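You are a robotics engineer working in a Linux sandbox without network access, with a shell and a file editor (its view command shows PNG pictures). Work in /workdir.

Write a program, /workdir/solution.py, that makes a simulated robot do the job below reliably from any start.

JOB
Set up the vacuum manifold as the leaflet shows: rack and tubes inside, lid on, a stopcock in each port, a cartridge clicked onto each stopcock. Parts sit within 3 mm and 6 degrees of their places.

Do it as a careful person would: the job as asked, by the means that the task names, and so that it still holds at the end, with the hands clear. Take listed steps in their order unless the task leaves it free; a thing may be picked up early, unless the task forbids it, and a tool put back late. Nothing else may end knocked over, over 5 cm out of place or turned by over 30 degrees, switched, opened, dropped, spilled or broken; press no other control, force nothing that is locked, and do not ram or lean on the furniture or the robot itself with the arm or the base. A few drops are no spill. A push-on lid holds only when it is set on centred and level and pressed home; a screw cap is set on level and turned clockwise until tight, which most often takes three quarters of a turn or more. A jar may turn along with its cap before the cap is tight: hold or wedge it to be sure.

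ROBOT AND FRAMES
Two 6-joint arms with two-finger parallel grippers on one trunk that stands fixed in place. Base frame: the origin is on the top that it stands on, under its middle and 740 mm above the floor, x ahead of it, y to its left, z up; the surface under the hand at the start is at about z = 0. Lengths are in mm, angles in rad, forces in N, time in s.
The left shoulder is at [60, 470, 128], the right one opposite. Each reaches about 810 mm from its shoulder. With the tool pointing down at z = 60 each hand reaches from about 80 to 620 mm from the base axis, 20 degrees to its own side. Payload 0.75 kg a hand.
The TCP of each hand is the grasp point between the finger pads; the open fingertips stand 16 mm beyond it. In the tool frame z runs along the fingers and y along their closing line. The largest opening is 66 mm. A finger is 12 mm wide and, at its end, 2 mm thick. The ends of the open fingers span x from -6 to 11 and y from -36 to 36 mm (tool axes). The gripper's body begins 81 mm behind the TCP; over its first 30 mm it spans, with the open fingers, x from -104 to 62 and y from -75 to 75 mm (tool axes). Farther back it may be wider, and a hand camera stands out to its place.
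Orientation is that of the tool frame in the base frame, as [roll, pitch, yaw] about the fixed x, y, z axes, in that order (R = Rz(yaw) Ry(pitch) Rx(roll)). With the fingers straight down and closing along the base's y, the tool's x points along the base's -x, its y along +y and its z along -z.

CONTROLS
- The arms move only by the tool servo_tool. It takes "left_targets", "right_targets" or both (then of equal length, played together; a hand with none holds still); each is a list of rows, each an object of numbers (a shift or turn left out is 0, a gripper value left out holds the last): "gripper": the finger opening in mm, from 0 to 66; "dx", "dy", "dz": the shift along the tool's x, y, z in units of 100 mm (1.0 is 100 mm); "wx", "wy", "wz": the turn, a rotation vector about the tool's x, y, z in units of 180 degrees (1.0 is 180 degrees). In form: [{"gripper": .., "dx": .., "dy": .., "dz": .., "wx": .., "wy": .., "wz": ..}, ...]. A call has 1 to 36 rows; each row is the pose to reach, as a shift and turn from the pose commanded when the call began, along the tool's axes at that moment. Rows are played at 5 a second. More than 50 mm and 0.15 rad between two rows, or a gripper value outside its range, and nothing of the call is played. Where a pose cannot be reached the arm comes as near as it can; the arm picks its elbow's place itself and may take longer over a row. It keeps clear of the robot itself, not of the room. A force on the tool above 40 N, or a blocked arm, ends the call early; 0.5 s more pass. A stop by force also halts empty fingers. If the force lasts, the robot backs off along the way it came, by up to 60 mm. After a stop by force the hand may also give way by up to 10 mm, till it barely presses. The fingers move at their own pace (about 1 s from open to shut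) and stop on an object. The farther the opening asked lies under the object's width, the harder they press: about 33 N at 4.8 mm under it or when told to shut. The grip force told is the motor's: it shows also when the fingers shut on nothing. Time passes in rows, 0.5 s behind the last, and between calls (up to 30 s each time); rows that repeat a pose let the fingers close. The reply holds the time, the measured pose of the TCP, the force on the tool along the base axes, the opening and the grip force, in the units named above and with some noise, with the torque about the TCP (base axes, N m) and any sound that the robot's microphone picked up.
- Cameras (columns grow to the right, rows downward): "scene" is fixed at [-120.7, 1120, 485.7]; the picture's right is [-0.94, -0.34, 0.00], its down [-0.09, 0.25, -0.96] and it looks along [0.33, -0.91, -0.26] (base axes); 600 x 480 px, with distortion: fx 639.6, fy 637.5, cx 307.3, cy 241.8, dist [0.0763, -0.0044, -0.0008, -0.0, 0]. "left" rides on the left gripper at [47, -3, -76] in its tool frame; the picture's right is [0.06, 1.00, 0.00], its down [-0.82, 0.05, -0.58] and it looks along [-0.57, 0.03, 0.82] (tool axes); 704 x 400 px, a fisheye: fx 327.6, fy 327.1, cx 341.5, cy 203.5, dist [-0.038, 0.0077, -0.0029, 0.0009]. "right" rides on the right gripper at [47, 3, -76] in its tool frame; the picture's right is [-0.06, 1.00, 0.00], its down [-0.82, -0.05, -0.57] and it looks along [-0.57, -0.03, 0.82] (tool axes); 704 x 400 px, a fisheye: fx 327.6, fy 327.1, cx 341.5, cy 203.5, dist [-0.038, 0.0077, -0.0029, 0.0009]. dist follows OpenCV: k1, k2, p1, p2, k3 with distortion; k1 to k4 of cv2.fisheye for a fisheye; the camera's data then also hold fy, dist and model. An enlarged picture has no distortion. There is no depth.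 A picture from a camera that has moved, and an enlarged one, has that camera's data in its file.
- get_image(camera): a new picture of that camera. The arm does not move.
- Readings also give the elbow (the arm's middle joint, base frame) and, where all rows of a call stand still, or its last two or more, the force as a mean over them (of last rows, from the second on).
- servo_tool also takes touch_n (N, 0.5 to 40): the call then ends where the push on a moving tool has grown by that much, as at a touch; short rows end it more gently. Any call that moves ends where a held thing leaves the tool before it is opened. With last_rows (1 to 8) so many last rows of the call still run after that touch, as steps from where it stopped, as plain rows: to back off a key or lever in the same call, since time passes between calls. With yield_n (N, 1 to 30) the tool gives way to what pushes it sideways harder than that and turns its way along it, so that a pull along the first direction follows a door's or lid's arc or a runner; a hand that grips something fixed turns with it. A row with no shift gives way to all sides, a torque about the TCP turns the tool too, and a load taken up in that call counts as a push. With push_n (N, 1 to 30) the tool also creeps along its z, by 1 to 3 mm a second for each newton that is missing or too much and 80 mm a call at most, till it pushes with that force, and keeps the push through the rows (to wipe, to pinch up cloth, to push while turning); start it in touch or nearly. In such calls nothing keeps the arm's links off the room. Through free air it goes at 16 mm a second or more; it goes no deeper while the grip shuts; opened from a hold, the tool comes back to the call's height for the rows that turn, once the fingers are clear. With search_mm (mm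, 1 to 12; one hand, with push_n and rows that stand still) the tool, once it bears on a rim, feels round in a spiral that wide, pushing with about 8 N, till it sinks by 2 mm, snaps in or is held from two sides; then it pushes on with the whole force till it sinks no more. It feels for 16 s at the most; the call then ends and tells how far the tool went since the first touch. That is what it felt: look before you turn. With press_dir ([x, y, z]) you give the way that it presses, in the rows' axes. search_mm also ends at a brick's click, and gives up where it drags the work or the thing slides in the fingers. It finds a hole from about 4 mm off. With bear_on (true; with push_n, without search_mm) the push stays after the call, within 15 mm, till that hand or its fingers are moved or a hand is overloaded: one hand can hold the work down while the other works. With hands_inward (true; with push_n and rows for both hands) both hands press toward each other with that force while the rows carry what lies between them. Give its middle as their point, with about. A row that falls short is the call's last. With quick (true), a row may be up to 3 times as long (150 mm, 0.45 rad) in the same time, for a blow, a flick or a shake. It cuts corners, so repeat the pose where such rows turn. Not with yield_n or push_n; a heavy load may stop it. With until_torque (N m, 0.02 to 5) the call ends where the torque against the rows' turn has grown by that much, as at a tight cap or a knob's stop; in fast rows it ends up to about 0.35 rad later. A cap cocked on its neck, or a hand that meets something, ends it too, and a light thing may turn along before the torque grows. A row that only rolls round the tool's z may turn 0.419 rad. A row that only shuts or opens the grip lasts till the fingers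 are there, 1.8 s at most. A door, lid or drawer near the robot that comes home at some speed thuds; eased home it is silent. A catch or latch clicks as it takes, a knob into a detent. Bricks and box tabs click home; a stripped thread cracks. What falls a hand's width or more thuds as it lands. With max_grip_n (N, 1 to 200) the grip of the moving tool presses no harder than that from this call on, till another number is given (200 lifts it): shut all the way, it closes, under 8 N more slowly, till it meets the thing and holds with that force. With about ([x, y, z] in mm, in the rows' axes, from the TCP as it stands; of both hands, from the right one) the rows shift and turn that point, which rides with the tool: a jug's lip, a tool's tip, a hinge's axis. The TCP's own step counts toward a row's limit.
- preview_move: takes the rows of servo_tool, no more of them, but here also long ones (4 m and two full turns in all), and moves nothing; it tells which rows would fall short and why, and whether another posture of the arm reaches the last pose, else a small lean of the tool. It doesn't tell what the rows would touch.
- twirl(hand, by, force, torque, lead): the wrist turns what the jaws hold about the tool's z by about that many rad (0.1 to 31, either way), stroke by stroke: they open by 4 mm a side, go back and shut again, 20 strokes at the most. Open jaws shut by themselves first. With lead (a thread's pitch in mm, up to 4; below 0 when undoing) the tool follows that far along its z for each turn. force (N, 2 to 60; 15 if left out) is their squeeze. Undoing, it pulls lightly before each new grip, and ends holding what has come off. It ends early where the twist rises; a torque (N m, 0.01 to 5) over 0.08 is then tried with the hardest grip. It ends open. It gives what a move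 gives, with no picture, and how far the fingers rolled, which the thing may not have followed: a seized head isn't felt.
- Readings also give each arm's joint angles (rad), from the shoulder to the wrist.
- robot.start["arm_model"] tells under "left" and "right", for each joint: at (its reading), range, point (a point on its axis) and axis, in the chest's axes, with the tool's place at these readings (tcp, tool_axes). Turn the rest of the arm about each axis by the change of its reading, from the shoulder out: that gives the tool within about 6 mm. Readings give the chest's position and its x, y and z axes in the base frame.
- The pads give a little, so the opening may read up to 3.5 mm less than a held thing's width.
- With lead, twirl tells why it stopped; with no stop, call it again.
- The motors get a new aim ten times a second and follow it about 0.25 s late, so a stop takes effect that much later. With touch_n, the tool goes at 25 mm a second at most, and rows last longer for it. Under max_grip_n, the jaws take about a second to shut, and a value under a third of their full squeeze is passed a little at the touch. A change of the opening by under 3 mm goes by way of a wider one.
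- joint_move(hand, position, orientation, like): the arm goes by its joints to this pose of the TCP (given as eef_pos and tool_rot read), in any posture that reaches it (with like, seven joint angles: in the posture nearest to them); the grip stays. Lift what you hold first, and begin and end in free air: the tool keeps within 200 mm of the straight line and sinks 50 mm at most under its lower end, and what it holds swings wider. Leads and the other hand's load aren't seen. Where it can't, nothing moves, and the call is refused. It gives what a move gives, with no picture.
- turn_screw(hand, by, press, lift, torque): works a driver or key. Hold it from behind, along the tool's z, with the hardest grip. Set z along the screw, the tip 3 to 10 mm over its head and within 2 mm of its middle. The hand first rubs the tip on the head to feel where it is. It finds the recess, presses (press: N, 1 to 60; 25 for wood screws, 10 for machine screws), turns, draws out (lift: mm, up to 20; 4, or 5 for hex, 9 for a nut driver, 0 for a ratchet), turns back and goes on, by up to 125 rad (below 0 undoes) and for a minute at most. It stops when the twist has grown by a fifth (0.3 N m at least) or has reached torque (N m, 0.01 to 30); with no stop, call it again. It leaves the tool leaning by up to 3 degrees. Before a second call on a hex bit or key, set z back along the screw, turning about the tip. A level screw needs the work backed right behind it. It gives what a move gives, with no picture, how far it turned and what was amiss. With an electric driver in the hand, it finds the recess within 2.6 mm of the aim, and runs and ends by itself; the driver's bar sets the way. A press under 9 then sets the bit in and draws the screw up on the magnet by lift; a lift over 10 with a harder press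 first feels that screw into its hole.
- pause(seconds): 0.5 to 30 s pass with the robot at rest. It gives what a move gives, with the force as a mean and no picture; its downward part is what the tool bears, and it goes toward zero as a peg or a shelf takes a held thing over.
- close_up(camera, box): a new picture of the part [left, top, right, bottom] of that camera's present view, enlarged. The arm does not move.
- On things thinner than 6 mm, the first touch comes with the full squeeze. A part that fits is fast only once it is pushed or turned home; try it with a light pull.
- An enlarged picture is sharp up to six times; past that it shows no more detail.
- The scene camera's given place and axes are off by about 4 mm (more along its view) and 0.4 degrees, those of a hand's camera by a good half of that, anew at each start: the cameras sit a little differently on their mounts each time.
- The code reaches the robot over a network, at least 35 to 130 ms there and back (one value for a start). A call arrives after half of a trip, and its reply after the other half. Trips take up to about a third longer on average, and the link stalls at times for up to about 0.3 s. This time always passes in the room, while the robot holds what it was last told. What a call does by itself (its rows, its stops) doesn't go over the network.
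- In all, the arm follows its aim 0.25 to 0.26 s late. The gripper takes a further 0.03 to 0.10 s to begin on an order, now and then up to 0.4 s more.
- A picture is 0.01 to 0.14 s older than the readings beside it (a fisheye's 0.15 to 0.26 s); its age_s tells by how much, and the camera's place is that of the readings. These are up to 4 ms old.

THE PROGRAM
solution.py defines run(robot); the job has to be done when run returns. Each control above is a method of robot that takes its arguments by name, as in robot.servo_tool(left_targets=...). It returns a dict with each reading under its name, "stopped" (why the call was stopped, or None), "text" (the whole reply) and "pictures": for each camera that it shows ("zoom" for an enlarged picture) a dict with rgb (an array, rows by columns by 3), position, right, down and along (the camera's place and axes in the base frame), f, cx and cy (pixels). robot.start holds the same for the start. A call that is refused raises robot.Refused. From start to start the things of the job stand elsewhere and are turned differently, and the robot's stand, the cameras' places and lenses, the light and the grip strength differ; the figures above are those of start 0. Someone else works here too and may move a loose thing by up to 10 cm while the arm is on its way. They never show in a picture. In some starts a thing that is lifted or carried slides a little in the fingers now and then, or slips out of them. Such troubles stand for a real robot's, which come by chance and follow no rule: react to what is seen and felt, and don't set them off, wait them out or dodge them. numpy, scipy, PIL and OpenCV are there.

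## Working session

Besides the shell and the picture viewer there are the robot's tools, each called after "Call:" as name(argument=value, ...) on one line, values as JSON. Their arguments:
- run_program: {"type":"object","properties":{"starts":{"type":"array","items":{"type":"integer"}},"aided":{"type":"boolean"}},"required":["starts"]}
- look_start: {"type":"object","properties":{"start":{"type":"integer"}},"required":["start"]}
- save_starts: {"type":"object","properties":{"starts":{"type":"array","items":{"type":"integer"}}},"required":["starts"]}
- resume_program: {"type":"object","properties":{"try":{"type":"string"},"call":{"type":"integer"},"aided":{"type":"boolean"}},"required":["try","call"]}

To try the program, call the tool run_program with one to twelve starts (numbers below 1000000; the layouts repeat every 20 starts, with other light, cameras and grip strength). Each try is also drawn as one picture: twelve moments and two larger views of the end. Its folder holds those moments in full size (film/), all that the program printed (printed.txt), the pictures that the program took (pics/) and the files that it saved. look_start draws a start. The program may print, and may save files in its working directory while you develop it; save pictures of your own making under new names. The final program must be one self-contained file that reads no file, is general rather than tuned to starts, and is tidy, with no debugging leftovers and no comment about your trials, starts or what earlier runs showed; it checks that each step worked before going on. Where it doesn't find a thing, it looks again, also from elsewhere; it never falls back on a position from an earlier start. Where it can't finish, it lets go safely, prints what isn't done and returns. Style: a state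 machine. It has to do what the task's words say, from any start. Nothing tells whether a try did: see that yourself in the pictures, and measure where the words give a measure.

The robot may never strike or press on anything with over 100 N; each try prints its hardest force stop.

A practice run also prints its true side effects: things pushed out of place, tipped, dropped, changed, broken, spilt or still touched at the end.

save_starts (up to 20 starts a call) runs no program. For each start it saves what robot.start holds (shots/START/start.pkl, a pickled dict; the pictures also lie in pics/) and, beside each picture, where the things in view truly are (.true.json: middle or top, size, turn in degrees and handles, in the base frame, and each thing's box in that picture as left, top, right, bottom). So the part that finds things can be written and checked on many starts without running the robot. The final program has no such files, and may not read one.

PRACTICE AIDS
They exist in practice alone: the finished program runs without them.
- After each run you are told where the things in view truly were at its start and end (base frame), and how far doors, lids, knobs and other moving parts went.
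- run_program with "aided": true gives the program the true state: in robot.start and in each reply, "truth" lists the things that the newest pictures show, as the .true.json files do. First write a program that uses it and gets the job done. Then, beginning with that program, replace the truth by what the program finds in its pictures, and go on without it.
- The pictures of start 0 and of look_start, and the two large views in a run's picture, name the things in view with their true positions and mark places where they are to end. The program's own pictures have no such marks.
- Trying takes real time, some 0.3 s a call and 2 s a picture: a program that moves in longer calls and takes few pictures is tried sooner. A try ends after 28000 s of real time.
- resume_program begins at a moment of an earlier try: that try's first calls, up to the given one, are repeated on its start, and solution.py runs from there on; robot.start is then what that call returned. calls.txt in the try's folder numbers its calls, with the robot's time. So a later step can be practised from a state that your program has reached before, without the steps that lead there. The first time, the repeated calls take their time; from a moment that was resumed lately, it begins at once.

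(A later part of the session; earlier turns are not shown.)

```bash
cd /workdir; cut -c1-230 runs/029_start80/log.txt
```

```text
c273 p0 720s approach (-0.4 -1.1 69.2)(0.1 0.0 -0.1) gap 22.7 stopc+7
c278 p1 723s close_in (0.0 1.1 25.1)(0.3 0.1 -0.3) gap 22.7 stopc+7
c280 p2 728s grasp (1.5 1.1 0.3)(-0.2 0.2 -0.2) gap 10.5 
c282 p2 733s lift (1.5 1.1 0.3)(-0.2 0.2 -0.2) gap 10.5 stopc*-5(c0.8l0.1s1)
c284 p3 745s carry (-3.2 -3.4 36.4)(1.3 -0.6 0.5) stopc*-4(c0.8l0.1s1) lid+8 stopc+6
c287 p4 754s align (0.9 -1.5 15.5)(0.0 0.0 0.2) stopc*-3(c0.9l0.0s2) lid+7 stopc+6
   in [0.34 1.4  5.54] [ 1.4 -0.2 -0.5]
   in [0.2  1.37 0.95] [-0.2 -0.2 -1.6]
   F3 [0.29 1.27 1.05] [0.05 0.08 0.06] [ 0.7 -0.7 -1.3] gap 10.5
   F6 [0.27 1.5  0.17] [0.08 0.13 0.08] [2.  2.4 1.1] gap 10.5
   F9 [ 0.26  1.31 -0.64] [0.08 0.13 0.09] [1.1 4.1 8.8] gap 10.5
   F12 [ 0.25  1.2  -0.64] [ 0.06  0.16 -0.02] [-0.2  1.4 10. ] gap 10.5
   F15 [ 0.25  1.2  -0.64] [ 0.06  0.16 -0.02] [-0.3  2.4 15.5] gap 10.5
   F18 [ 0.46  1.09 -0.59] [ 0.04 -0.14 -0.08] [ 0.  -0.7 14.9] gap 10.5
   F22 [ 0.27  1.02 -0.67] [ 0.09 -0.05  0.05] [ 1.   3.2 21.7] gap 10.5
   F26 [ 0.24  0.86 -0.84] [0.17 0.11 0.09] [ 1.2  3.4 23.8] gap 10.5
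   F18 [ 0.25  0.96 -0.98] [-0.01  0.01 -0.05] [ 1.6  2.9 17. ] gap 10.5
   F9 [ 0.35  1.06 -0.98] [-0.01  0.01 -0.05] [-0.2 -1.2  4.4] gap 10.5
   F0 [ 0.28  1.19 -0.95] [ 0.04  0.11 -0.03] [ 0.2  1.4 -0.3] gap 10.5
c290 p5 776s insert (-0.2 1.5 -0.9)(-0.0 -0.1 0.0) stopc*-5(c0.8l0.1s1) lid+7 stopc+6
c305 p6 782s release (0.6 1.4 -0.6)(0.0 0.0 -0.0) 
c307 p6 782s check (0.2 -0.9 -0.1)(-0.8 -0.7 7.9) lid+8 stopc+7 stopc+6
c308 p7 782s choose == cartridge at (336.8 -420.7 5.0) right cost 9.6 tilt 78 seat (0.0 0.0 30.9) 
c308 p7 797s approach (-0.0 -2.1 70.8)(0.1 0.1 -0.6) gap 26.1 pT+7 cartr+9
c313 p8 800s close_in (0.9 -0.5 25.4)(-0.1 0.2 0.1) gap 26.1 pT+8 cartr+9
c315 p9 805s grasp (0.6 0.1 -0.1)(0.0 -0.0 0.2) gap 13.9 
c317 p9 810s lift (0.8 -0.0 -0.5)(0.0 -0.2 -0.2) gap 13.9 cartr*+8 pT+7
c319 p10 818s carry (-1.5 -3.8 29.8)(-0.5 -0.3 0.7) cartr*+8
c321 p11 826s align (-0.0 -0.8 11.4)(0.3 0.1 0.0) cartr*+8
   in [-0.26 -1.1   4.38] [ 0.  -0.5  0.8]
   in [-0.51 -0.88  4.17] [-1.3 -1.4  0.7]
   F3 [-0.49 -0.48  3.55] [-0.03  0.51  0.14] [-0.1 -0.1  3.7] gap 13.9
   F6 [-0.17 -0.6   3.01] [0.04 0.28 0.16] [-0.8  1.2  6.9] gap 13.9
   F9 [ 0.5  -0.07  0.37] [ 0.66 -0.12  0.06] [-1.3  0.6  5.8] gap 13.9
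   F12 [ 0.84 -0.44 -1.47] [ 0.47 -0.34  0.19] [ 1.5  3.  10.6] gap 13.9
   F15 [ 0.45 -0.56 -1.8 ] [ 0.5  -0.34  0.08] [ 1.3  3.5 14.8] gap 13.9
   F18 [ 0.37 -0.8  -1.59] [ 0.5  -0.39  0.28] [-2.4 -1.4 16.8] gap 13.9
   F22 [ 0.36 -0.67 -1.71] [ 0.47 -0.47  0.05] [ 1.5  3.5 20.6] gap 13.9
   F26 [ 0.43 -0.79 -1.83] [ 0.55 -0.55  0.07] [ 0.1  1.3 24.8] gap 13.9
   F18 [ 0.46 -0.67 -1.71] [ 0.61 -0.47  0.19] [-1.8 -1.1 16.4] gap 13.9
   F9 [ 0.45 -0.49 -1.7 ] [ 0.47 -0.56  0.15] [1.1 1.4 7.7] gap 13.9
   F0 [-0.48 -0.33 -0.62] [ 0.23 -0.24  0.08] [-1.  -0.8  0.1] gap 13.9
c324 p12 848s insert (-0.5 0.2 -1.0)(-0.0 -0.2 0.1) cartr*+8 stopc-4(c0.4l0.1s0)
c339 p13 854s release (-0.5 -0.2 -0.1)(0.2 -0.2 0.0) 
c341 p13 854s check (-0.7 -0.7 -1.8)(1.3 -0.2 -0.1) cartr+9 stopc+6
c342 p14 854s choose == cartridge at (522.3 -288.5 4.6) right cost 10.1 tilt 78 seat (0.0 0.0 30.9) 
c342 p14 864s approach (0.2 2.6 70.2)(-0.3 -0.1 -0.2) gap 25.4 pT+9 cartr+9
c346 p15 867s close_in (-1.1 -0.2 25.4)(0.3 0.1 -0.4) gap 25.4 cartr+9
c348 p16 872s grasp (-1.9 -0.5 -0.7)(0.2 -0.1 -0.3) gap 14.2 
c350 p16 877s lift (-1.4 -0.8 -0.0)(0.4 0.6 0.9) gap 14.2 cartr*+8 leafl+9 pT+7
c352 p17 884s carry (-1.9 -3.9 28.0)(-0.2 -0.2 0.4) cartr*+8 leafl-5(c0.5l0.4s1) lid+6 stopc+8
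c354 p18 895s align (-1.0 -1.4 9.3)(-0.1 -0.0 0.2) cartr*+8 leafl-5(c0.5l0.2s0) lid+6 cartr+7 stopc+7
   in [-0.07  0.64  4.03] [-0.2  0.3  2.4]
   in [-0.77  0.4   4.13] [0.  0.6 1.4]
   F3 [-0.77 -0.    3.82] [0.24 0.41 0.22] [1.6 1.2 4.5] gap 14.1
   F6 [-0.33  0.14  2.59] [0.15 0.29 0.12] [0.4 2.  6. ] gap 14.1
   F9 [ 1.04 -0.62 -1.65] [-0.54  0.22 -0.22] [ 0.3 -1.1  6.9] gap 14.1
   F12 [ 0.79 -0.58 -1.95] [-0.62  0.28 -0.25] [1.5 1.8 8.8] gap 14.1
   F15 [ 0.46 -0.09 -2.17] [-0.58  0.29 -0.05] [ 0.3  1.4 13.9] gap 14.1
   F18 [ 0.54  0.03 -2.27] [-0.55  0.18 -0.03] [ 2.1  1.2 16. ] gap 14.1
   F22 [ 0.59 -0.05 -2.27] [-0.53  0.13 -0.01] [ 1.6 -0.3 21.2] gap 14.1
   F26 [ 0.69 -0.42 -2.69] [-0.74  0.15 -0.1 ] [-0.1 -1.  23.9] gap 14.1
   F18 [ 0.81 -0.16 -2.69] [-0.67 -0.01 -0.05] [ 1.1  0.7 16.1] gap 14.1
   F9 [ 0.5   0.06 -2.47] [-0.65  0.25 -0.13] [0.7 0.5 7.1] gap 14.1
   F0 [ 1.24  0.64 -1.95] [-0.36 -0.15 -0.15] [ 0.  -1.  -0.9] gap 14.1
c357 p19 917s insert (-0.2 -0.4 -1.1)(0.3 -1.1 -1.1) cartr*+6 leafl-5(c0.5l0.3s0) lid+6 cartr+8 stopc+8
c372 p20 924s release (0.5 -0.3 -1.1)(0.3 -1.1 -1.2) 
c374 p20 924s check (0.0 -0.6 -1.3)(0.4 -1.3 -1.3) leafl-4(c0.4l0.3s0) lid+7 cartr+8 cartr+8 stopc+8
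c375 p21 924s choose == cartridge at (359.5 -196.6 11.7) right cost 4.0 tilt 55 seat (0.0 0.0 30.9) 
c375 p21 937s approach (0.6 -0.5 69.4)(-0.0 -1.6 -1.2) gap 26.1 pT+7 tank+7 cartr+9
c379 p22 940s close_in (-1.3 -0.1 24.1)(0.3 -0.5 -0.2) gap 26.1 pT+7 tank+7 cartr+9
c381 p23 947s grasp (-0.9 2.3 -0.0)(-0.3 -0.1 -0.3) gap 13.8 
c383 p23 952s lift (-1.3 1.7 0.3)(-0.8 -0.3 -1.0) gap 13.8 cartr*+6 pT+8
c385 p24 959s carry (-1.3 -2.4 28.6)(0.0 -0.1 -0.5) cartr*+6 leafl+6 tT+8 lid+7 cartr+10 stopc+6 stopc+9 stopc+6
c387 p25 969s align (-0.9 -0.3 10.6)(-0.0 0.1 -0.1) cartr*+7 leafl+7 tT+8 lid+8 cartr+9 stopc+7 stopc+8
   in [-0.59  0.22  3.33] [-0.2  0.3  3.2]
   in [0.4  0.37 2.7 ] [-0.6 -0.5  0.1]
   F3 [0.24 0.41 2.7 ] [ 0.31  0.25 -0.02] [-0.9 -1.2  2.6] gap 13.8
   F6 [-0.76  0.06  2.52] [0.12 0.52 0.12] [0.6 0.3 6.5] gap 13.8
   F9 [0.78 0.3  1.46] [ 0.07  0.12 -0.12] [ 0.2 -0.3  8.2] gap 13.8
   F12 [ 1.01  0.12 -2.25] [-0.21 -0.14 -0.35] [1.4 1.5 9.4] gap 13.8
   F15 [ 0.83  0.13 -2.44] [-0.19 -0.07 -0.26] [ 1.6  2.5 13.9] gap 13.8
   F18 [ 1.04  0.02 -2.44] [-0.29 -0.09 -0.18] [ 1.9  2.1 15.5] gap 13.8
   F22 [ 1.3  -0.11 -2.64] [-0.39 -0.04 -0.2 ] [ 1.2  1.6 19.7] gap 13.8
   F26 [ 1.06 -0.01 -2.63] [-0.27 -0.01 -0.09] [ 1.4  3.4 25.4] gap 13.8
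   F18 [ 1.36 -0.04 -2.63] [-0.42 -0.1  -0.1 ] [ 1.   0.9 16.7] gap 13.8
   F9 [ 1.66  0.2  -2.64] [-0.44 -0.01 -0.33] [1.3 2.4 7.9] gap 13.8
   F0 [ 1.89  0.52 -2.42] [-0.28 -0.24 -0.15] [ 0.6 -0.2 -0.7] gap 13.8
c390 p26 991s insert (1.0 1.1 -1.6)(-0.4 -0.5 0.3) cartr*+6 leafl+7 tT+9 lid+8 cartr+9 stopc+6 stopc+8
c405 p27 999s release (1.7 2.0 -0.8)(0.1 -0.4 0.3) 
c407 p27 999s check (0.3 -0.1 -2.3)(0.2 0.2 -0.3) leafl+6 tT+10 lid+8 cartr+9 cartr+8 stopc+6 stopc+6 stopc+8
```

```bash
cd /workdir && wc -l src/*.py *.py && cat src/a_geo.py src/b_mod.py
```

```text
   218 src/a_geo.py
   113 src/b_mod.py
   158 src/c_vis.py
    94 src/d_filter.py
   150 src/e_arm.py
   252 src/f_world.py
    90 src/g_plan.py
    68 src/h_eye.py
   135 src/i_grasp.py
   186 src/j_job.py
    16 alltrue.py
    28 an1.py
    16 an2.py
    27 an3.py
    18 an4.py
    11 an5.py
    13 an6.py
    22 an7.py
    28 an8.py
    32 an9.py
    24 bun.py
    78 dv.py
    56 harness.py
   119 lib.py
     6 m1.py
     6 m2.py
    14 m3.py
     5 m4.py
     4 m5.py
    23 meas.py
    14 mont.py
    14 orth.py
    10 see.py
    19 solution.py
     7 sub.py
    23 t1.py
    24 t2.py
    28 t3.py
    11 t4.py
    27 t5.py
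    17 t6.py
    23 t7.py
    29 t8.py
    18 t9.py
   198 vis.py
  2472 total
"""Sets up the vacuum manifold: rack, tubes, lid, stopcocks, cartridges, in that order.

Things are found by fitting the edges of simple solid models to hand-camera close-ups. One Kalman
filter holds their poses together with the arms' joint errors and the cameras' mounting errors.
A state machine (class Job) takes each part through look, grasp, carry, align, insert and check.
Lengths are in mm, angles in rad, forces in N.
"""
import itertools
from collections import Counter, namedtuple
from functools import lru_cache

import cv2
import numpy as np

DEG = np.pi / 180
X, Y, Z = np.eye(3)
RANDOM = np.random.default_rng(0)


class Trouble(Exception):
    """A step did not work."""


# ---------------------------------------------------------------- poses (single or stacked)

def norm(v):
    return np.linalg.norm(v, axis=-1)


def unit(v):
    v = np.asarray(v, float)
    return v / (norm(v)[..., None] + 1e-12)


def skew(v):
    return np.cross(np.eye(3), np.asarray(v, float)[..., None, :])


def pose(shift=(0, 0, 0), turn=(0, 0, 0)):
    """The pose with this origin and rotation vector."""
    shift, turn = np.broadcast_arrays(np.asarray(shift, float), np.asarray(turn, float))
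    angle, k = norm(turn)[..., None, None], skew(unit(turn))
    T = np.zeros(shift.shape[:-1] + (4, 4))
    T[..., :3, :3] = np.eye(3) + np.sin(angle) * k + (1 - np.cos(angle)) * k @ k
    T[..., :3, 3], T[..., 3, 3] = shift, 1
    return T


def turned(axis, angle):
    return pose(turn=np.multiply.outer(angle, axis))


def inverse(T):
    return np.linalg.inv(T)


def carry(T, points):
    return np.asarray(points, float) @ np.swapaxes(T[..., :3, :3], -1, -2) + T[..., None, :3, 3]


def place(T, point):
    return T[..., :3, :3] @ np.asarray(point, float) + T[..., :3, 3]


def nudged(T, step):
    """T shifted by step[:3] and turned about its own origin by step[3:], both in the outer axes."""
    step = np.asarray(step, float)
    out = pose(turn=step[..., 3:]) @ T
    out[..., :3, 3] = T[..., :3, 3] + step[..., :3]
    return out


def between(A, B):
    """The step that nudges A to B."""
    return np.r_[B[:3, 3] - A[:3, 3], cv2.Rodrigues(B[:3, :3] @ A[:3, :3].T)[0].ravel()]


def scatter(S, shape):
    return RANDOM.multivariate_normal(np.zeros(6), S, shape, check_valid='ignore')


def heading(v):
    return np.arctan2(v[..., 1], v[..., 0])


def grid(*axes):
    return np.array(list(itertools.product(*axes)), float)


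def pointing(yaw, tilt):
    """The tool turned fingers down and back towards yaw; tilt > 0 swings the fingers that way."""
    return turned(Z, yaw) @ turned(Y, np.pi - np.asarray(tilt))


# ---------------------------------------------------------------- solids

PAINT = {  # brightness, red - green, yellow - blue: against the table top
    'white': (.25, 0, 0), 'metal': (.05, 0, 0), 'pale': (-.1, 0, 0), 'grey': (-.35, 0, 0), 'dark': (-1, 0, 0), 'hole': (-1.5, 0, 0),
    'blue': (-.4, -.25, -.5), 'green': (-.5, -.45, .1), 'red': (-.4, .65, .37), 'cream': (0, .1, .25),
    'brass': (-.2, .25, .6)}


class Block:
    """A box in the frame `on`; with top = (x0, y0, x1, y1) it tapers to that rectangle."""

    def __init__(self, low, high, paint='dark', creases=True, top=None, on=np.eye(4)):
        self.paint, self.creases = paint, creases
        ends = [(low[0], low[1], high[0], high[1]), top or (low[0], low[1], high[0], high[1])]
        c = carry(on, [[[(ends[k][2 * i], ends[k][2 * j + 1], (low[2], high[2])[k]) for k in (0, 1)]
                        for j in (0, 1)] for i in (0, 1)])
        self.corners, self.size = c.reshape(-1, 3), max(np.subtract(high, low))
        faces = [np.take(c, side, axis) for axis in range(3) for side in (0, 1)]
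        normals = unit([np.cross(f[1, 0] - f[0, 0], f[0, 1] - f[0, 0]) for f in faces])
        middles = np.array([f.mean((0, 1)) for f in faces])
        self.normals = normals * np.sign(((middles - self.corners.mean(0)) * normals).sum(1))[:, None]
        self.levels = (middles * self.normals).sum(1)
        self.rims = [(np.take(np.take(c, j, b), i, a), 2 * a + i, 2 * b + j)
                     for a, b in ((0, 1), (0, 2), (1, 2)) for i in (0, 1) for j in (0, 1)]

    def edges(self, eye, step):
        """Runs of (points, tangents, outward directions) on the edges that face the eye."""
        facing = self.normals @ eye > self.levels
        for (a, b), f, g in self.rims:
            if self.paint == 'glass' or facing[f] != facing[g] or (facing[f] and self.creases):
                n = int(norm(b - a) / step + .7)
                along = (np.arange(n)[:, None] + .5) / max(n, 1)
                yield a + along * (b - a), unit(b - a) + 0 * along, self.normals[f] + self.normals[g] + 0 * along

    def hit(self, eye, rays, shrink):
        """Where eye + t * ray enters the solid."""
        slope = self.normals @ rays.T + 1e-12
        t = (self.levels - shrink - self.normals @ eye)[:, None] / slope
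        enter, leave = np.where(slope < 0, t, -np.inf).max(0), np.where(slope > 0, t, np.inf).min(0)
        return np.where((enter < leave) & (leave > 0), enter, np.inf)

    def distance(self, points):
        out = self.normals @ points.T - self.levels[:, None]
        out = np.maximum(out[0::2], out[1::2])
        return np.sqrt((np.maximum(out, 0) ** 2).sum(0)) + np.minimum(out.max(0), 0)


class Rod:
    """A cylinder from a to b; ends tells which of its two circles show as edges."""

    def __init__(self, a, b, radius, paint='dark', ends=(True, True)):
        self.a, self.b, self.radius, self.paint, self.ends = np.array(a, float), np.array(b, float), radius, paint, ends
        self.length, self.axis = norm(self.b - self.a), unit(self.b - self.a)
        u = unit(np.cross(self.axis, Y if abs(self.axis[1]) < .9 else X))
        self.across = np.array([u, np.cross(self.axis, u)])
        self.corners = np.concatenate([end + radius * self.ring(8) for end in (self.a, self.b)])

    def ring(self, n):
        angle = (np.arange(n) + .5) * 2 * np.pi / n
        return np.c_[np.cos(angle), np.sin(angle)] @ self.across

    def edges(self, eye, step):
        ring, flat = self.ring(max(int(2 * np.pi * self.radius / step), 4)), self.length < .1
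        for end, out, shows in zip((self.a, self.b), (-self.axis, self.axis), self.ends):
            if shows:
                seen = ring[((ring @ (eye - end) > self.radius) & (not flat)) | (out @ (eye - end) > 0)]
                yield end + self.radius * seen, np.cross(self.axis, seen), seen + out * (not flat)
        aside = (eye - self.a) @ self.across.T @ self.across
        if not flat and norm(aside) > self.radius:
            n, cos = int(self.length / step + .7), self.radius / norm(aside)
            along = (np.arange(n)[:, None] + .5) / max(n, 1)
            for side in (-1, 1):
                out = unit(aside) * cos + side * np.cross(self.axis, unit(aside)) * np.sqrt(1 - cos * cos)
                yield self.a + self.radius * out + along * (self.b - self.a), self.axis + 0 * along, out + 0 * along

    def hit(self, eye, rays, shrink):
        start, aside, slope = self.across @ (eye - self.a), rays @ self.across.T, rays @ self.axis + 1e-12
        a, b = (aside * aside).sum(1) + 1e-12, aside @ start
        square = b * b - a * (start @ start - (self.radius - shrink) ** 2)
        root, inset = np.sqrt(np.maximum(square, 0)), min(shrink, self.length / 3)
        caps = (np.array([[inset], [self.length - inset]]) - self.axis @ (eye - self.a)) / slope
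        enter, leave = np.maximum((-b - root) / a, caps.min(0)), np.minimum((-b + root) / a, caps.max(0))
        return np.where((square > 0) & (enter < leave) & (leave > 0), enter, np.inf)

    def distance(self, points):
        u, v, w = np.r_[self.across, [self.axis]] @ (points - self.a).T
        out, past = np.hypot(u, v) - self.radius, np.abs(w - self.length / 2) - self.length / 2
        return np.hypot(np.maximum(out, 0), np.maximum(past, 0)) + np.minimum(np.maximum(out, past), 0)


def slab(x, y, z0, z1, paint='dark', creases=True, at=(0, 0)):
    return Block((at[0] - x, at[1] - y, z0), (at[0] + x, at[1] + y, z1), paint, creases)


def post(radius, z0, z1, paint='dark', ends=(True, True), at=(0, 0)):
    return Rod((*at, z0), (*at, z1), radius, paint, ends)


def disc(radius, z, paint='hole', at=(0, 0)):
    return post(radius, z - .02, z + .04, paint, (False, True), at)


def first_hit(solids, eye, points, shrink=0.):
    """How far along each sight line to the points the first opaque solid comes."""
    return np.min([s.hit(eye, points - eye, shrink) for s in solids if s.paint != 'glass'], 0)


def shade(solids, eye, points):
    """The colour along each sight line, paler for each pane of glass in front."""
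    t, glass = np.array([s.hit(eye, points - eye, 0) for s in solids]), np.array([s.paint == 'glass' for s in solids])
    first, paints = t[~glass].min(0), np.array([PAINT[s.paint] for s in solids if s.paint != 'glass'])
    return paints[t[~glass].argmin(0)] * (np.isfinite(first) * .55 ** (t[glass] < first).sum(0))[:, None]


def outline(solids, eye, step):
    """Visible edge points with their tangents, outward directions and the colour step going inward."""
    points, tangents, out = (np.concatenate(column) for column in zip(*(run for s in solids for run in s.edges(eye, step))))
    side = unit(np.cross(tangents, points - eye))
    side *= np.where((side * out).sum(1) < 0, -1, 1)[:, None]
    seen = first_hit(solids, eye, points, .1) > 1 - .15 / norm(points - eye)
    points, tangents, side = points[seen], tangents[seen], side[seen]
    contrast = np.subtract(*np.split(shade(solids, eye, np.r_[points - .3 * side, points + .3 * side]), 2))
    contrast[norm(contrast[:, 1:]) > .2, 0] = 0
    return points, tangents, side, contrast


# ---------------------------------------------------------------- the things (origins at bottom centre)

SLOTS = (-82, -52, -22, 22, 52, 82)
OPEN = 66
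BARS = (18.5, 103.5)
LEAN = turned(X, 60 * DEG)  # the leaflet's


def tray(*bars):
    rims = [slab(2.5, 122, 3, 11, 'dark', False, (x, 0)) for x in (-162, 162)]
    rims += [slab(159.5, 2.5, 3, 11, 'dark', False, (0, y)) for y in (-119.5, 119.5)]
    return [slab(161, 118.5, 0, 4, 'dark', False), *rims, *bars]


def printed(left, bottom, width, height, paint, slant=0., depths=(0, .5)):
    """A patch on the leaflet."""
    shear = np.eye(4)
    shear[1, 0] = slant
    return Block((0, 0, depths[0]), (width, height, depths[1]), paint, False, on=LEAN @ pose((left, bottom, 0)) @ shear)


SHAPES = {
    'tank': [slab(112, 46, 3, 14.5, 'dark', False), slab(108, 42, 0, 3, 'dark', False),
             *(slab(112, 4.8, 14.5, 121, 'glass', at=(0, y)) for y in (-41.1, 41.1)),
             *(slab(4.5, 36.3, 14.5, 121, 'glass', at=(x, 0)) for x in (-107.5, 107.5)),
             Rod((-86.4, -46, 30), (-86.4, -52, 30), 6.8, 'brass'), Rod((-86.4, -52, 30), (-86.4, -66, 30), 3.3, 'brass'),
             Rod((86, -46, 39.5), (86, -58, 39.5), 16, 'white'), Block((-42, -46.3, 4.5), (42, -46, 13), 'white', False)],
    'rack': [slab(99, 33, 0, 4, 'blue'), slab(99, 13.6, 4, 9.5, 'blue'), slab(99, 20, 50, 55, 'blue'),
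             *(slab(2, 11.2, 9.5, 50, 'blue', at=(x, 0)) for x in (-97, 0, 97)), slab(7.8, 6.8, 55, 96, 'blue'),
             *(disc(8.5, z, 'blue', (x, 0)) for x in SLOTS for z in (9.5, 55))],
    'tube': [post(8, 0, 90, 'white'), disc(7, 90, 'white')],
    'lid': [slab(101, 35, 0, 8, 'white', False), slab(111.8, 45.8, 8, 16, 'white'), slab(7.6, 15.5, 16, 40, 'white'),
            *(post(7.75, 16, 29.7, 'metal', (False, True), (x, 0)) for x in SLOTS), *(disc(4.4, 29.7, 'pale', (x, 0)) for x in SLOTS)],
    'stopcock': [post(2.9, 0, 11, 'cream', (True, False)), post(6.2, 11, 36.9, 'cream'), disc(3.6, 36.9, 'pale'),
                 Rod((0, 7.4, 18), (0, -8.4, 18), 4, 'red'), Block((-1.4, -13.8, 12), (1.4, -8.4, 23.9), 'red', False)],
    'cartridge': [post(2.15, 0, 8, 'white', (True, False)), post(7.8, 8, 54, 'white', (True, False)),
                  post(7.82, 54, 66, 'green'), post(7.8, 66, 72, 'white', (False, False)), post(10, 72, 74, 'white')],
    'tube tray': tray(*(slab(16.2, 90, 4, 35, at=(x, 0)) for x in BARS)),
    'parts tray': tray(slab(11.3, 112, 4, 18, at=(BARS[0], 0)), slab(13.5, 112, 4, 32, at=(BARS[1], 0)),
                       *(disc(r, z, 'hole', (x, y)) for r, z, x in zip((3.2, 8.2), (18, 32), BARS) for y in range(-95, 96, 38))),
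    'leaflet': [printed(-210, 1, 420, 302, 'white', 0, (-3, 0)), printed(-198, 279, 268, 19, 'pale'), printed(109, 50, 92, 39, 'pale'),
                *(printed(x, y, 11, 22, 'dark') for x, y in ((-201, 249), (-97, 249), (6, 249), (109, 249), (-200, 114), (-97, 114))),
                *(printed(*patch, -.25) for patch in ((-198, 172, 93, 61, 'grey'), (-95, 172, 93, 61, 'pale'), (8, 172, 93, 61, 'pale'),
                                                      (111, 168, 93, 75, 'pale'), (-196, 31, 91, 60, 'pale'),
                                                      (-85, 27, 73, 48, 'pale'), (7, 38, 92, 62, 'grey')))],
}
POLE = [post(50, 0, 115), Rod((-10, 0, 110), (-298, 0, 1000), 26)]


@lru_cache(None)
def bounds(kind):
    corners = np.concatenate([solid.corners for solid in SHAPES[kind]])
    return Block(corners.min(0), corners.max(0))


def fingers(gap, length, base, tip, end=16):
    """Both fingers in the tool frame, from their sections (x0, y0, x1, y1) beyond the jaw's face."""
    def section(corners, side):
        y0, y1 = sorted(side * (gap / 2 + y) for y in corners[1::2])
        return corners[0], y0, corners[2], y1
    return [Block((*section(base, side)[:2], 16 - length), (*section(base, side)[2:], end), 'dark', False, section(tip, side))
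            for side in (-1, 1)]


SHAPES['fingertips'] = fingers(OPEN, 20, (-9, 1.8, 11.7, 11.5), (-1.5, -.1, 8.4, 1.5))


def jaws(gap):
    """All of the hand that its camera has in view."""
    return fingers(gap, 62, (-26, 3.5, 22, 27), (-2, 0, 8.5, 2)) + fingers(gap, 80, (-45, 8, 26, 52), (-25, 5, 22, 36), -41)


# ---------------------------------------------------------------- an arm's kinematics (single or stacked)

SHOULDERS = {'left': (60, 470, 128), 'right': (60, -470, 128)}
LINKS = ((0, 0, 0), (0, 0, 0), (60, 0, 300), (0, 0, 300), (0, 0, 0), (0, 0, 0))
AXES = np.array([Z, Y, Y, Z, Y, Z])
HAND = 199.7
LOWEST = np.array([-2.9, -1.7, .25, -2.9, .25, -2.9])
HIGHEST = np.array([2.9, 1.15, 2.7, 2.9, 2.15, 2.9])


def frames(side, q):
    """The frame behind each joint, and last the tool's."""
    T, out = pose(SHOULDERS[side]), []
    for i, (link, axis) in enumerate(zip(LINKS, AXES)):
        T = T @ pose(link, np.multiply.outer(q[..., i], axis))
        out.append(T)
    return np.array(out + [T @ pose(HAND * Z)])


def jacobian(side, q):
    F = frames(side, q)
    axes = np.einsum('nij,nj->ni', F[:6, :3, :3], AXES)
    return np.c_[np.cross(axes, F[6, :3, 3] - F[:6, :3, 3]), axes].T


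def joints(side, T):
    """The elbow-up joint angles for a tool pose; not a number beyond the arm's length."""
    wrist = place(T, -HAND * Z) - SHOULDERS[side]
    upper, fore, bend = norm(LINKS[2]), norm(LINKS[3]), np.arctan2(LINKS[2][0], LINKS[2][2])
    cos = (norm(wrist) ** 2 - upper ** 2 - fore ** 2) / (2 * upper * fore)
    elbow = np.arccos(np.where(np.abs(cos) < 1, cos, np.nan))
    lean = np.arctan2(norm(wrist[..., :2]), wrist[..., 2]) - np.arctan2(fore * np.sin(elbow), upper + fore * cos)
    M = turned(Y, -lean - elbow) @ turned(Z, -heading(wrist)) @ T
    return np.stack([heading(wrist), lean - bend, elbow + bend, heading(M[..., 2]),
                     np.arccos(np.clip(M[..., 2, 2], -1, 1)), np.arctan2(M[..., 2, 1], -M[..., 2, 0])], -1)


def within(q):
    return ((q > LOWEST) & (q < HIGHEST)).all(-1)
```

```bash
cd /workdir && cat src/c_vis.py src/d_filter.py
```

```text
# ---------------------------------------------------------------- pictures and edge fitting

def sample(image, pixels):
    flat = pixels.reshape(-1, 2).astype(np.float32)
    rows = np.concatenate([flat, np.zeros((-len(flat) % 512, 2), np.float32)]).reshape(-1, 512, 2)
    out = cv2.remap(image, rows, None, cv2.INTER_LINEAR, borderMode=cv2.BORDER_REPLICATE)
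    return out.reshape(-1, 3)[:len(flat)].reshape(pixels.shape[:-1] + (3,))


def response(step, contrast):
    """How well a measured colour step agrees with the expected one; weak ones may go either way."""
    size = np.sqrt((step * step) @ np.float32([1, 2, 2]))
    signed = (step * unit(contrast).astype(np.float32)).sum(-1)
    sure = (np.abs(contrast[..., 0]) > .3) | (norm(contrast[..., 1:]) > .2)
    return np.where(sure, signed, np.maximum(signed, .7 * size))


@lru_cache(None)
def template(kind, direction):
    """A few edge points of that kind as seen from that direction, favouring the ones that stand out."""
    box = bounds(kind)
    points, _, side, contrast = outline(SHAPES[kind], box.corners.mean(0) + 350 * unit(direction), box.size / 35)
    worth = np.cumsum(np.minimum(norm(contrast), .5) + .06)
    return np.float32([points, side, contrast])[:, np.searchsorted(worth, (np.arange(56) + .5) / 56 * worth[-1])]


class Picture:
    """A close-up. Poses handed to its methods are in the camera's frame."""

    def __init__(self, data, arm):
        self.arm, self.f, self.middle = arm, data['f'], np.array([data['cx'], data['cy']])
        rgb = cv2.GaussianBlur(np.asarray(data['rgb'], np.float32), (0, 0), .8)
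        plain = rgb[::6, ::6].reshape(-1, 3)
        plain = plain[(plain.min(1) > 40) & (plain.max(1) < np.minimum(250, 1.35 * plain.min(1)))]
        white = np.median(plain / plain.mean(1, keepdims=True), 0) if len(plain) > 200 else np.ones(3)
        mix = np.array([[1 / 3, 1 / 3, 1 / 3], [1, -1, 0], [.5, .5, -1]]) / white
        self.levels = [cv2.transform(rgb, mix)]
        for _ in range(4):
            self.levels.append(cv2.pyrDown(self.levels[-1]))
        self.free = np.zeros(rgb.shape[:2], np.uint8)
        self.free[3:-3, 3:-3] = 1

    def pixels(self, points):
        return points[..., :2] * (self.f / np.maximum(points[..., 2:], 2)) + self.middle.astype(points.dtype)

    def rays(self, pixels):
        flat = (np.asarray(pixels, float) - self.middle) / self.f
        return unit(np.concatenate([flat, np.ones_like(flat[..., :1])], -1))

    def cover(self, solids, M, margin):
        """Marks what these solids hide."""
        for solid in solids:
            corners = carry(M, solid.corners)
            hull = cv2.convexHull(self.pixels(corners).astype(np.int32))
            cv2.fillConvexPoly(self.free, hull, 0)
            cv2.polylines(self.free, [hull], True, 0, int(2 * margin * self.f / 100) + 1)

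    def shows(self, pixels):
        rows, columns = self.free.shape
        return self.free[np.clip(pixels[..., 1], 0, rows - 1).astype(int),
                         np.clip(pixels[..., 0], 0, columns - 1).astype(int)] > 0

    def coloured(self, paint):
        light, red, yellow = np.moveaxis(self.levels[0], -1, 0)
        red, yellow = red / (light + 15), yellow / (light + 15)
        return (self.free > 0) & {
            'red': (red > .42) & (red > 1.15 * yellow), 'green': (red < -.27) & (yellow > -.12),
            'blue': (yellow < -.36) & (red < -.1), 'brass': (yellow > .42) & (red > .1) & (red < .8 * yellow)}[paint]

    def blobs(self, paint):
        """Sight lines to the patches of that colour, with their solid angles."""
        _, _, stats, middles = cv2.connectedComponentsWithStats(self.coloured(paint).astype(np.uint8))
        return [(ray, area * ray[2] ** 3 / self.f ** 2)
                for ray, area in zip(self.rays(middles[1:]), stats[1:, 4]) if area >= 6]

    def support(self, kind, poses, blur, plain):
        """For each pose, the evidence for that kind's edges, from blur mm to both sides; plain weighs the uncoloured ones."""
        eyes = unit(-np.einsum('nji,nj->ni', poses[:, :3, :3], place(poses, bounds(kind).corners.mean(0))))
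        keys, which = np.unique(np.round(eyes * 3.5).astype(int), axis=0, return_inverse=True)
        points, side, contrast = np.stack([template(kind, tuple(key)) for key in keys], 1)[:, which.ravel()]
        level = int(np.clip(np.log2(blur * self.f / max(np.median(poses[:, 2, 3]), 50)) + .3, 0, len(self.levels) - 1))
        poses = poses.astype(np.float32)
        inner, outer = (self.pixels((points + sign * np.float32(blur) * side) @ poses[:, :3, :3].transpose(0, 2, 1)
                                    + poses[:, None, :3, 3]) for sign in (-1, 1))
        a, b = (sample(self.levels[level], at / 2 ** level) for at in (inner, outer))
        evidence = response((a - b) / ((a + b)[..., :1] / 2 + 15), contrast)
        vivid = norm(contrast[..., 1:]) > .2
        evidence = np.tanh(evidence / np.where(vivid, .4, np.clip(blur / 10, .08, .25))) * (self.shows(inner) & self.shows(outer))
        weights = np.where(vivid, 1, plain)
        return (evidence * weights).sum(1) / (weights.sum(1) + 3)

    def sift(self, kind, poses, S, blurs, pivot=(0, 0, 0), plain=1.):
        """Keeps the best supported poses and scatters new ones round them, ever more finely; best first."""
        for blur, finer in zip(blurs, blurs[1:]):
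            best = poses[np.argsort(-self.support(kind, poses, blur, plain))[:30]]
            steps = scatter(S * (finer / blurs[0]) ** 2, (12, len(best)))
            poses = np.r_[best, (nudged(best @ pose(pivot), steps) @ pose(np.negative(pivot))).reshape(-1, 4, 4)]
        return poses[np.argsort(-self.support(kind, poses, blurs[-1], plain))]


class Fit:
    """Draws a model's edges onto those in the picture, from the pose M and within the prior (M0, S)."""

    def __init__(self, picture, edges, M, M0, S, reaches):
        self.M, self.count, self.matched, self.least, self.colour, self.merit, self.surprise = M, 0, 0, 0, 0, 0, 0
        stiffness = np.linalg.inv(S + 1e-8 * np.eye(6))
        for reach in reaches:
            points, tangents, side, contrast = edges(self.M)
            arms = points @ self.M[:3, :3].T
            seen = arms + self.M[:3, 3]
            at = picture.pixels(seen)
            keep = picture.shows(at)
            if keep.sum() < 8:
                return
            arms, seen, at, contrast = arms[keep], seen[keep], at[keep], contrast[keep]
            along = unit(picture.pixels(seen + .1 * tangents[keep] @ self.M[:3, :3].T) - at)
            across = along[:, ::-1] * [-1, 1]
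            outward = picture.pixels(seen + .1 * side[keep] @ self.M[:3, :3].T) - at
            across *= np.where((outward * across).sum(1) < 0, -1, 1)[:, None]
            offsets, strength = self.peaks(picture, at, along, across, contrast, reach + 2)
            slope = np.c_[across, -(across * seen[:, :2]).sum(1) / seen[:, 2]] * picture.f / seen[:, 2:]
            J = np.c_[slope, np.cross(arms, slope)]
            step, rows, astray = np.zeros(6), np.arange(len(J)), between(M0, self.M)
            for scale in np.geomspace(reach, max(reach / 3, .7), 4):
                weights = strength / (1 + ((offsets - (J @ step)[:, None]) / scale) ** 2) ** 2
                best = weights.argmax(1)
                weighted = J.T * weights[rows, best] * (.15 / scale ** 2)
                self.H, pull = weighted @ J, weighted @ offsets[rows, best]
                step = np.linalg.solve(self.H + stiffness, pull - stiffness @ astray)
            self.M, self.pull = nudged(self.M, step), pull - self.H @ step
        tolerance = max(1.1, .2 * picture.f / self.M[2, 3])
        good = (np.abs(offsets[rows, best] - J @ step) < tolerance) & (strength[rows, best] > 0)
        bright, plain = norm(contrast[:, 1:]) > .35, np.clip(norm(contrast), .1, .3)
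        self.count, self.matched = len(J), np.average(good, weights=plain)
        whole, found = ((J.T * (plain * these)) @ J + 5 * stiffness for these in (1, good))
        self.least = np.linalg.eigvals(np.linalg.solve(whole, found)).real.min()  # the share matched in the worst direction
        self.colour = good[bright].mean() if bright.sum() > 5 else self.matched
        self.merit = (good * np.sqrt(strength[rows, best])).sum() / (len(J) + 10) * (1 + .3 * self.least)
        astray = between(M0, self.M)
        self.surprise = astray @ stiffness @ astray

    def sound(self):
        return self.matched > .55 and self.colour > .45 and self.least > .15 and self.surprise < 30

    @staticmethod
    def peaks(picture, at, along, across, contrast, reach):
        """The candidate edges on a short line across each model edge: offsets in pixels, and weights."""
        line = at[:, None] + np.arange(-reach - 2, reach + 3)[:, None] * across[:, None]
        profile = sum(sample(picture.levels[0], line + d * along[:, None]) for d in (-1.5, 0, 1.5)) / 3
        step = (profile[:, :-2] - profile[:, 2:]) / (profile[..., :1].mean(1, keepdims=True) + 15)
        r = response(step, contrast[:, None]) * picture.shows(line[:, 1:-1])
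        a, b, c = r[:, :-2], r[:, 1:-1], r[:, 2:]
        peak = (b > a) & (b >= c) & (b > np.clip(3.5 * np.median(np.abs(np.diff(step[..., 0]))), .01, .025))
        offsets = np.arange(-reach, reach + 1) + peak * .5 * (a - c) / np.where(peak, a - 2 * b + c, 1)
        b = b * peak
        return offsets, np.clip(b / .2, 0, 1) ** .7 * np.sqrt(b / (b.max(1, keepdims=True) + 1e-6))


# ---------------------------------------------------------------- the filter

def spread(shift, degrees):
    """The covariance of a step."""
    return np.diag(np.r_[np.broadcast_to(shift, 3), np.broadcast_to(degrees, 3) * DEG] ** 2)


def lever(arm):
    """Maps a body's step at one point to its step at another, arm away."""
    return np.eye(6) - np.kron([[0, 1], [0, 0]], skew(arm))


def twice(T):
    return np.kron(np.eye(2), T[:3, :3])


class Node:
    """A pose on a parent's (or on the table), with six uncertain numbers in the filter."""

    def __init__(self, world, parent, local, doubt):
        self.world, self.parent, self.local = world, parent, local
        self.rows = slice(len(world.P), len(world.P) + 6)
        world.P = np.pad(world.P, (0, 6))
        world.nodes.append(self)
        self.blur(doubt)

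    @property
    def pose(self):
        return self.parent.pose @ self.local if self.parent else self.local

    def slope(self):
        """How the filter's numbers nudge this pose."""
        J, above = np.zeros((6, len(self.world.P))), np.eye(4)
        if self.parent:
            above = self.parent.pose
            J = lever(above[:3, :3] @ self.local[:3, 3]) @ self.parent.slope()
        J[:, self.rows] += twice(above)
        return J

    def seen_from(self, frame):
        """This pose in another node's frame, and its slope."""
        if frame is None:
            return self.pose, self.slope()
        A, B = frame.pose, self.pose
        return inverse(A) @ B, twice(A).T @ (self.slope() - lever(B[:3, 3] - A[:3, 3]) @ frame.slope())

    def expected(self, frame):
        M, J = self.seen_from(frame)
        return M, J @ self.world.P @ J.T

    def correct(self, step):
        self.local = nudged(self.local, step)

    def blur(self, doubt):
        self.world.P[self.rows, self.rows] += doubt

    def attach(self, parent, doubt):
        """From now on it rides on that parent."""
        self.local, J = self.seen_from(parent)
        self.parent, P = parent, self.world.P
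        P[self.rows] = J @ P
        P[:, self.rows] = P @ J.T
        self.blur(doubt)

    def reset(self, parent, local, doubt):
        self.parent, self.local = parent, local
        self.world.P[self.rows], self.world.P[:, self.rows] = 0, 0
        self.blur(doubt)

    def observe(self, frame, M, H, pull=0, floor=0):
        """Takes in that this pose is M in that frame, with information H; floor is what no measure resolves."""
        P, applied = self.world.P, np.zeros(len(self.world.P))
        for _ in range(2):
            now, J = self.seen_from(frame)
            gain = P @ J.T @ np.linalg.inv(np.eye(6) + H @ (J @ P @ J.T + floor))
            total = gain @ (H @ (between(now, M) + J @ applied) + pull)
            for node in self.world.nodes:
                node.correct((total - applied)[node.rows])
            applied = total
        P -= gain @ H @ J @ P
        P[:] = (P + P.T) / 2


class Thing(Node):
    def __init__(self, world, kind, parent, local, doubt):
        super().__init__(world, parent, local, doubt)
        self.kind, self.solids, self.box = kind, SHAPES[kind], bounds(kind)
        self.seat, self.misses = None, 0

    @property
    def middle(self):
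        return place(self.pose, self.box.corners.mean(0))
```

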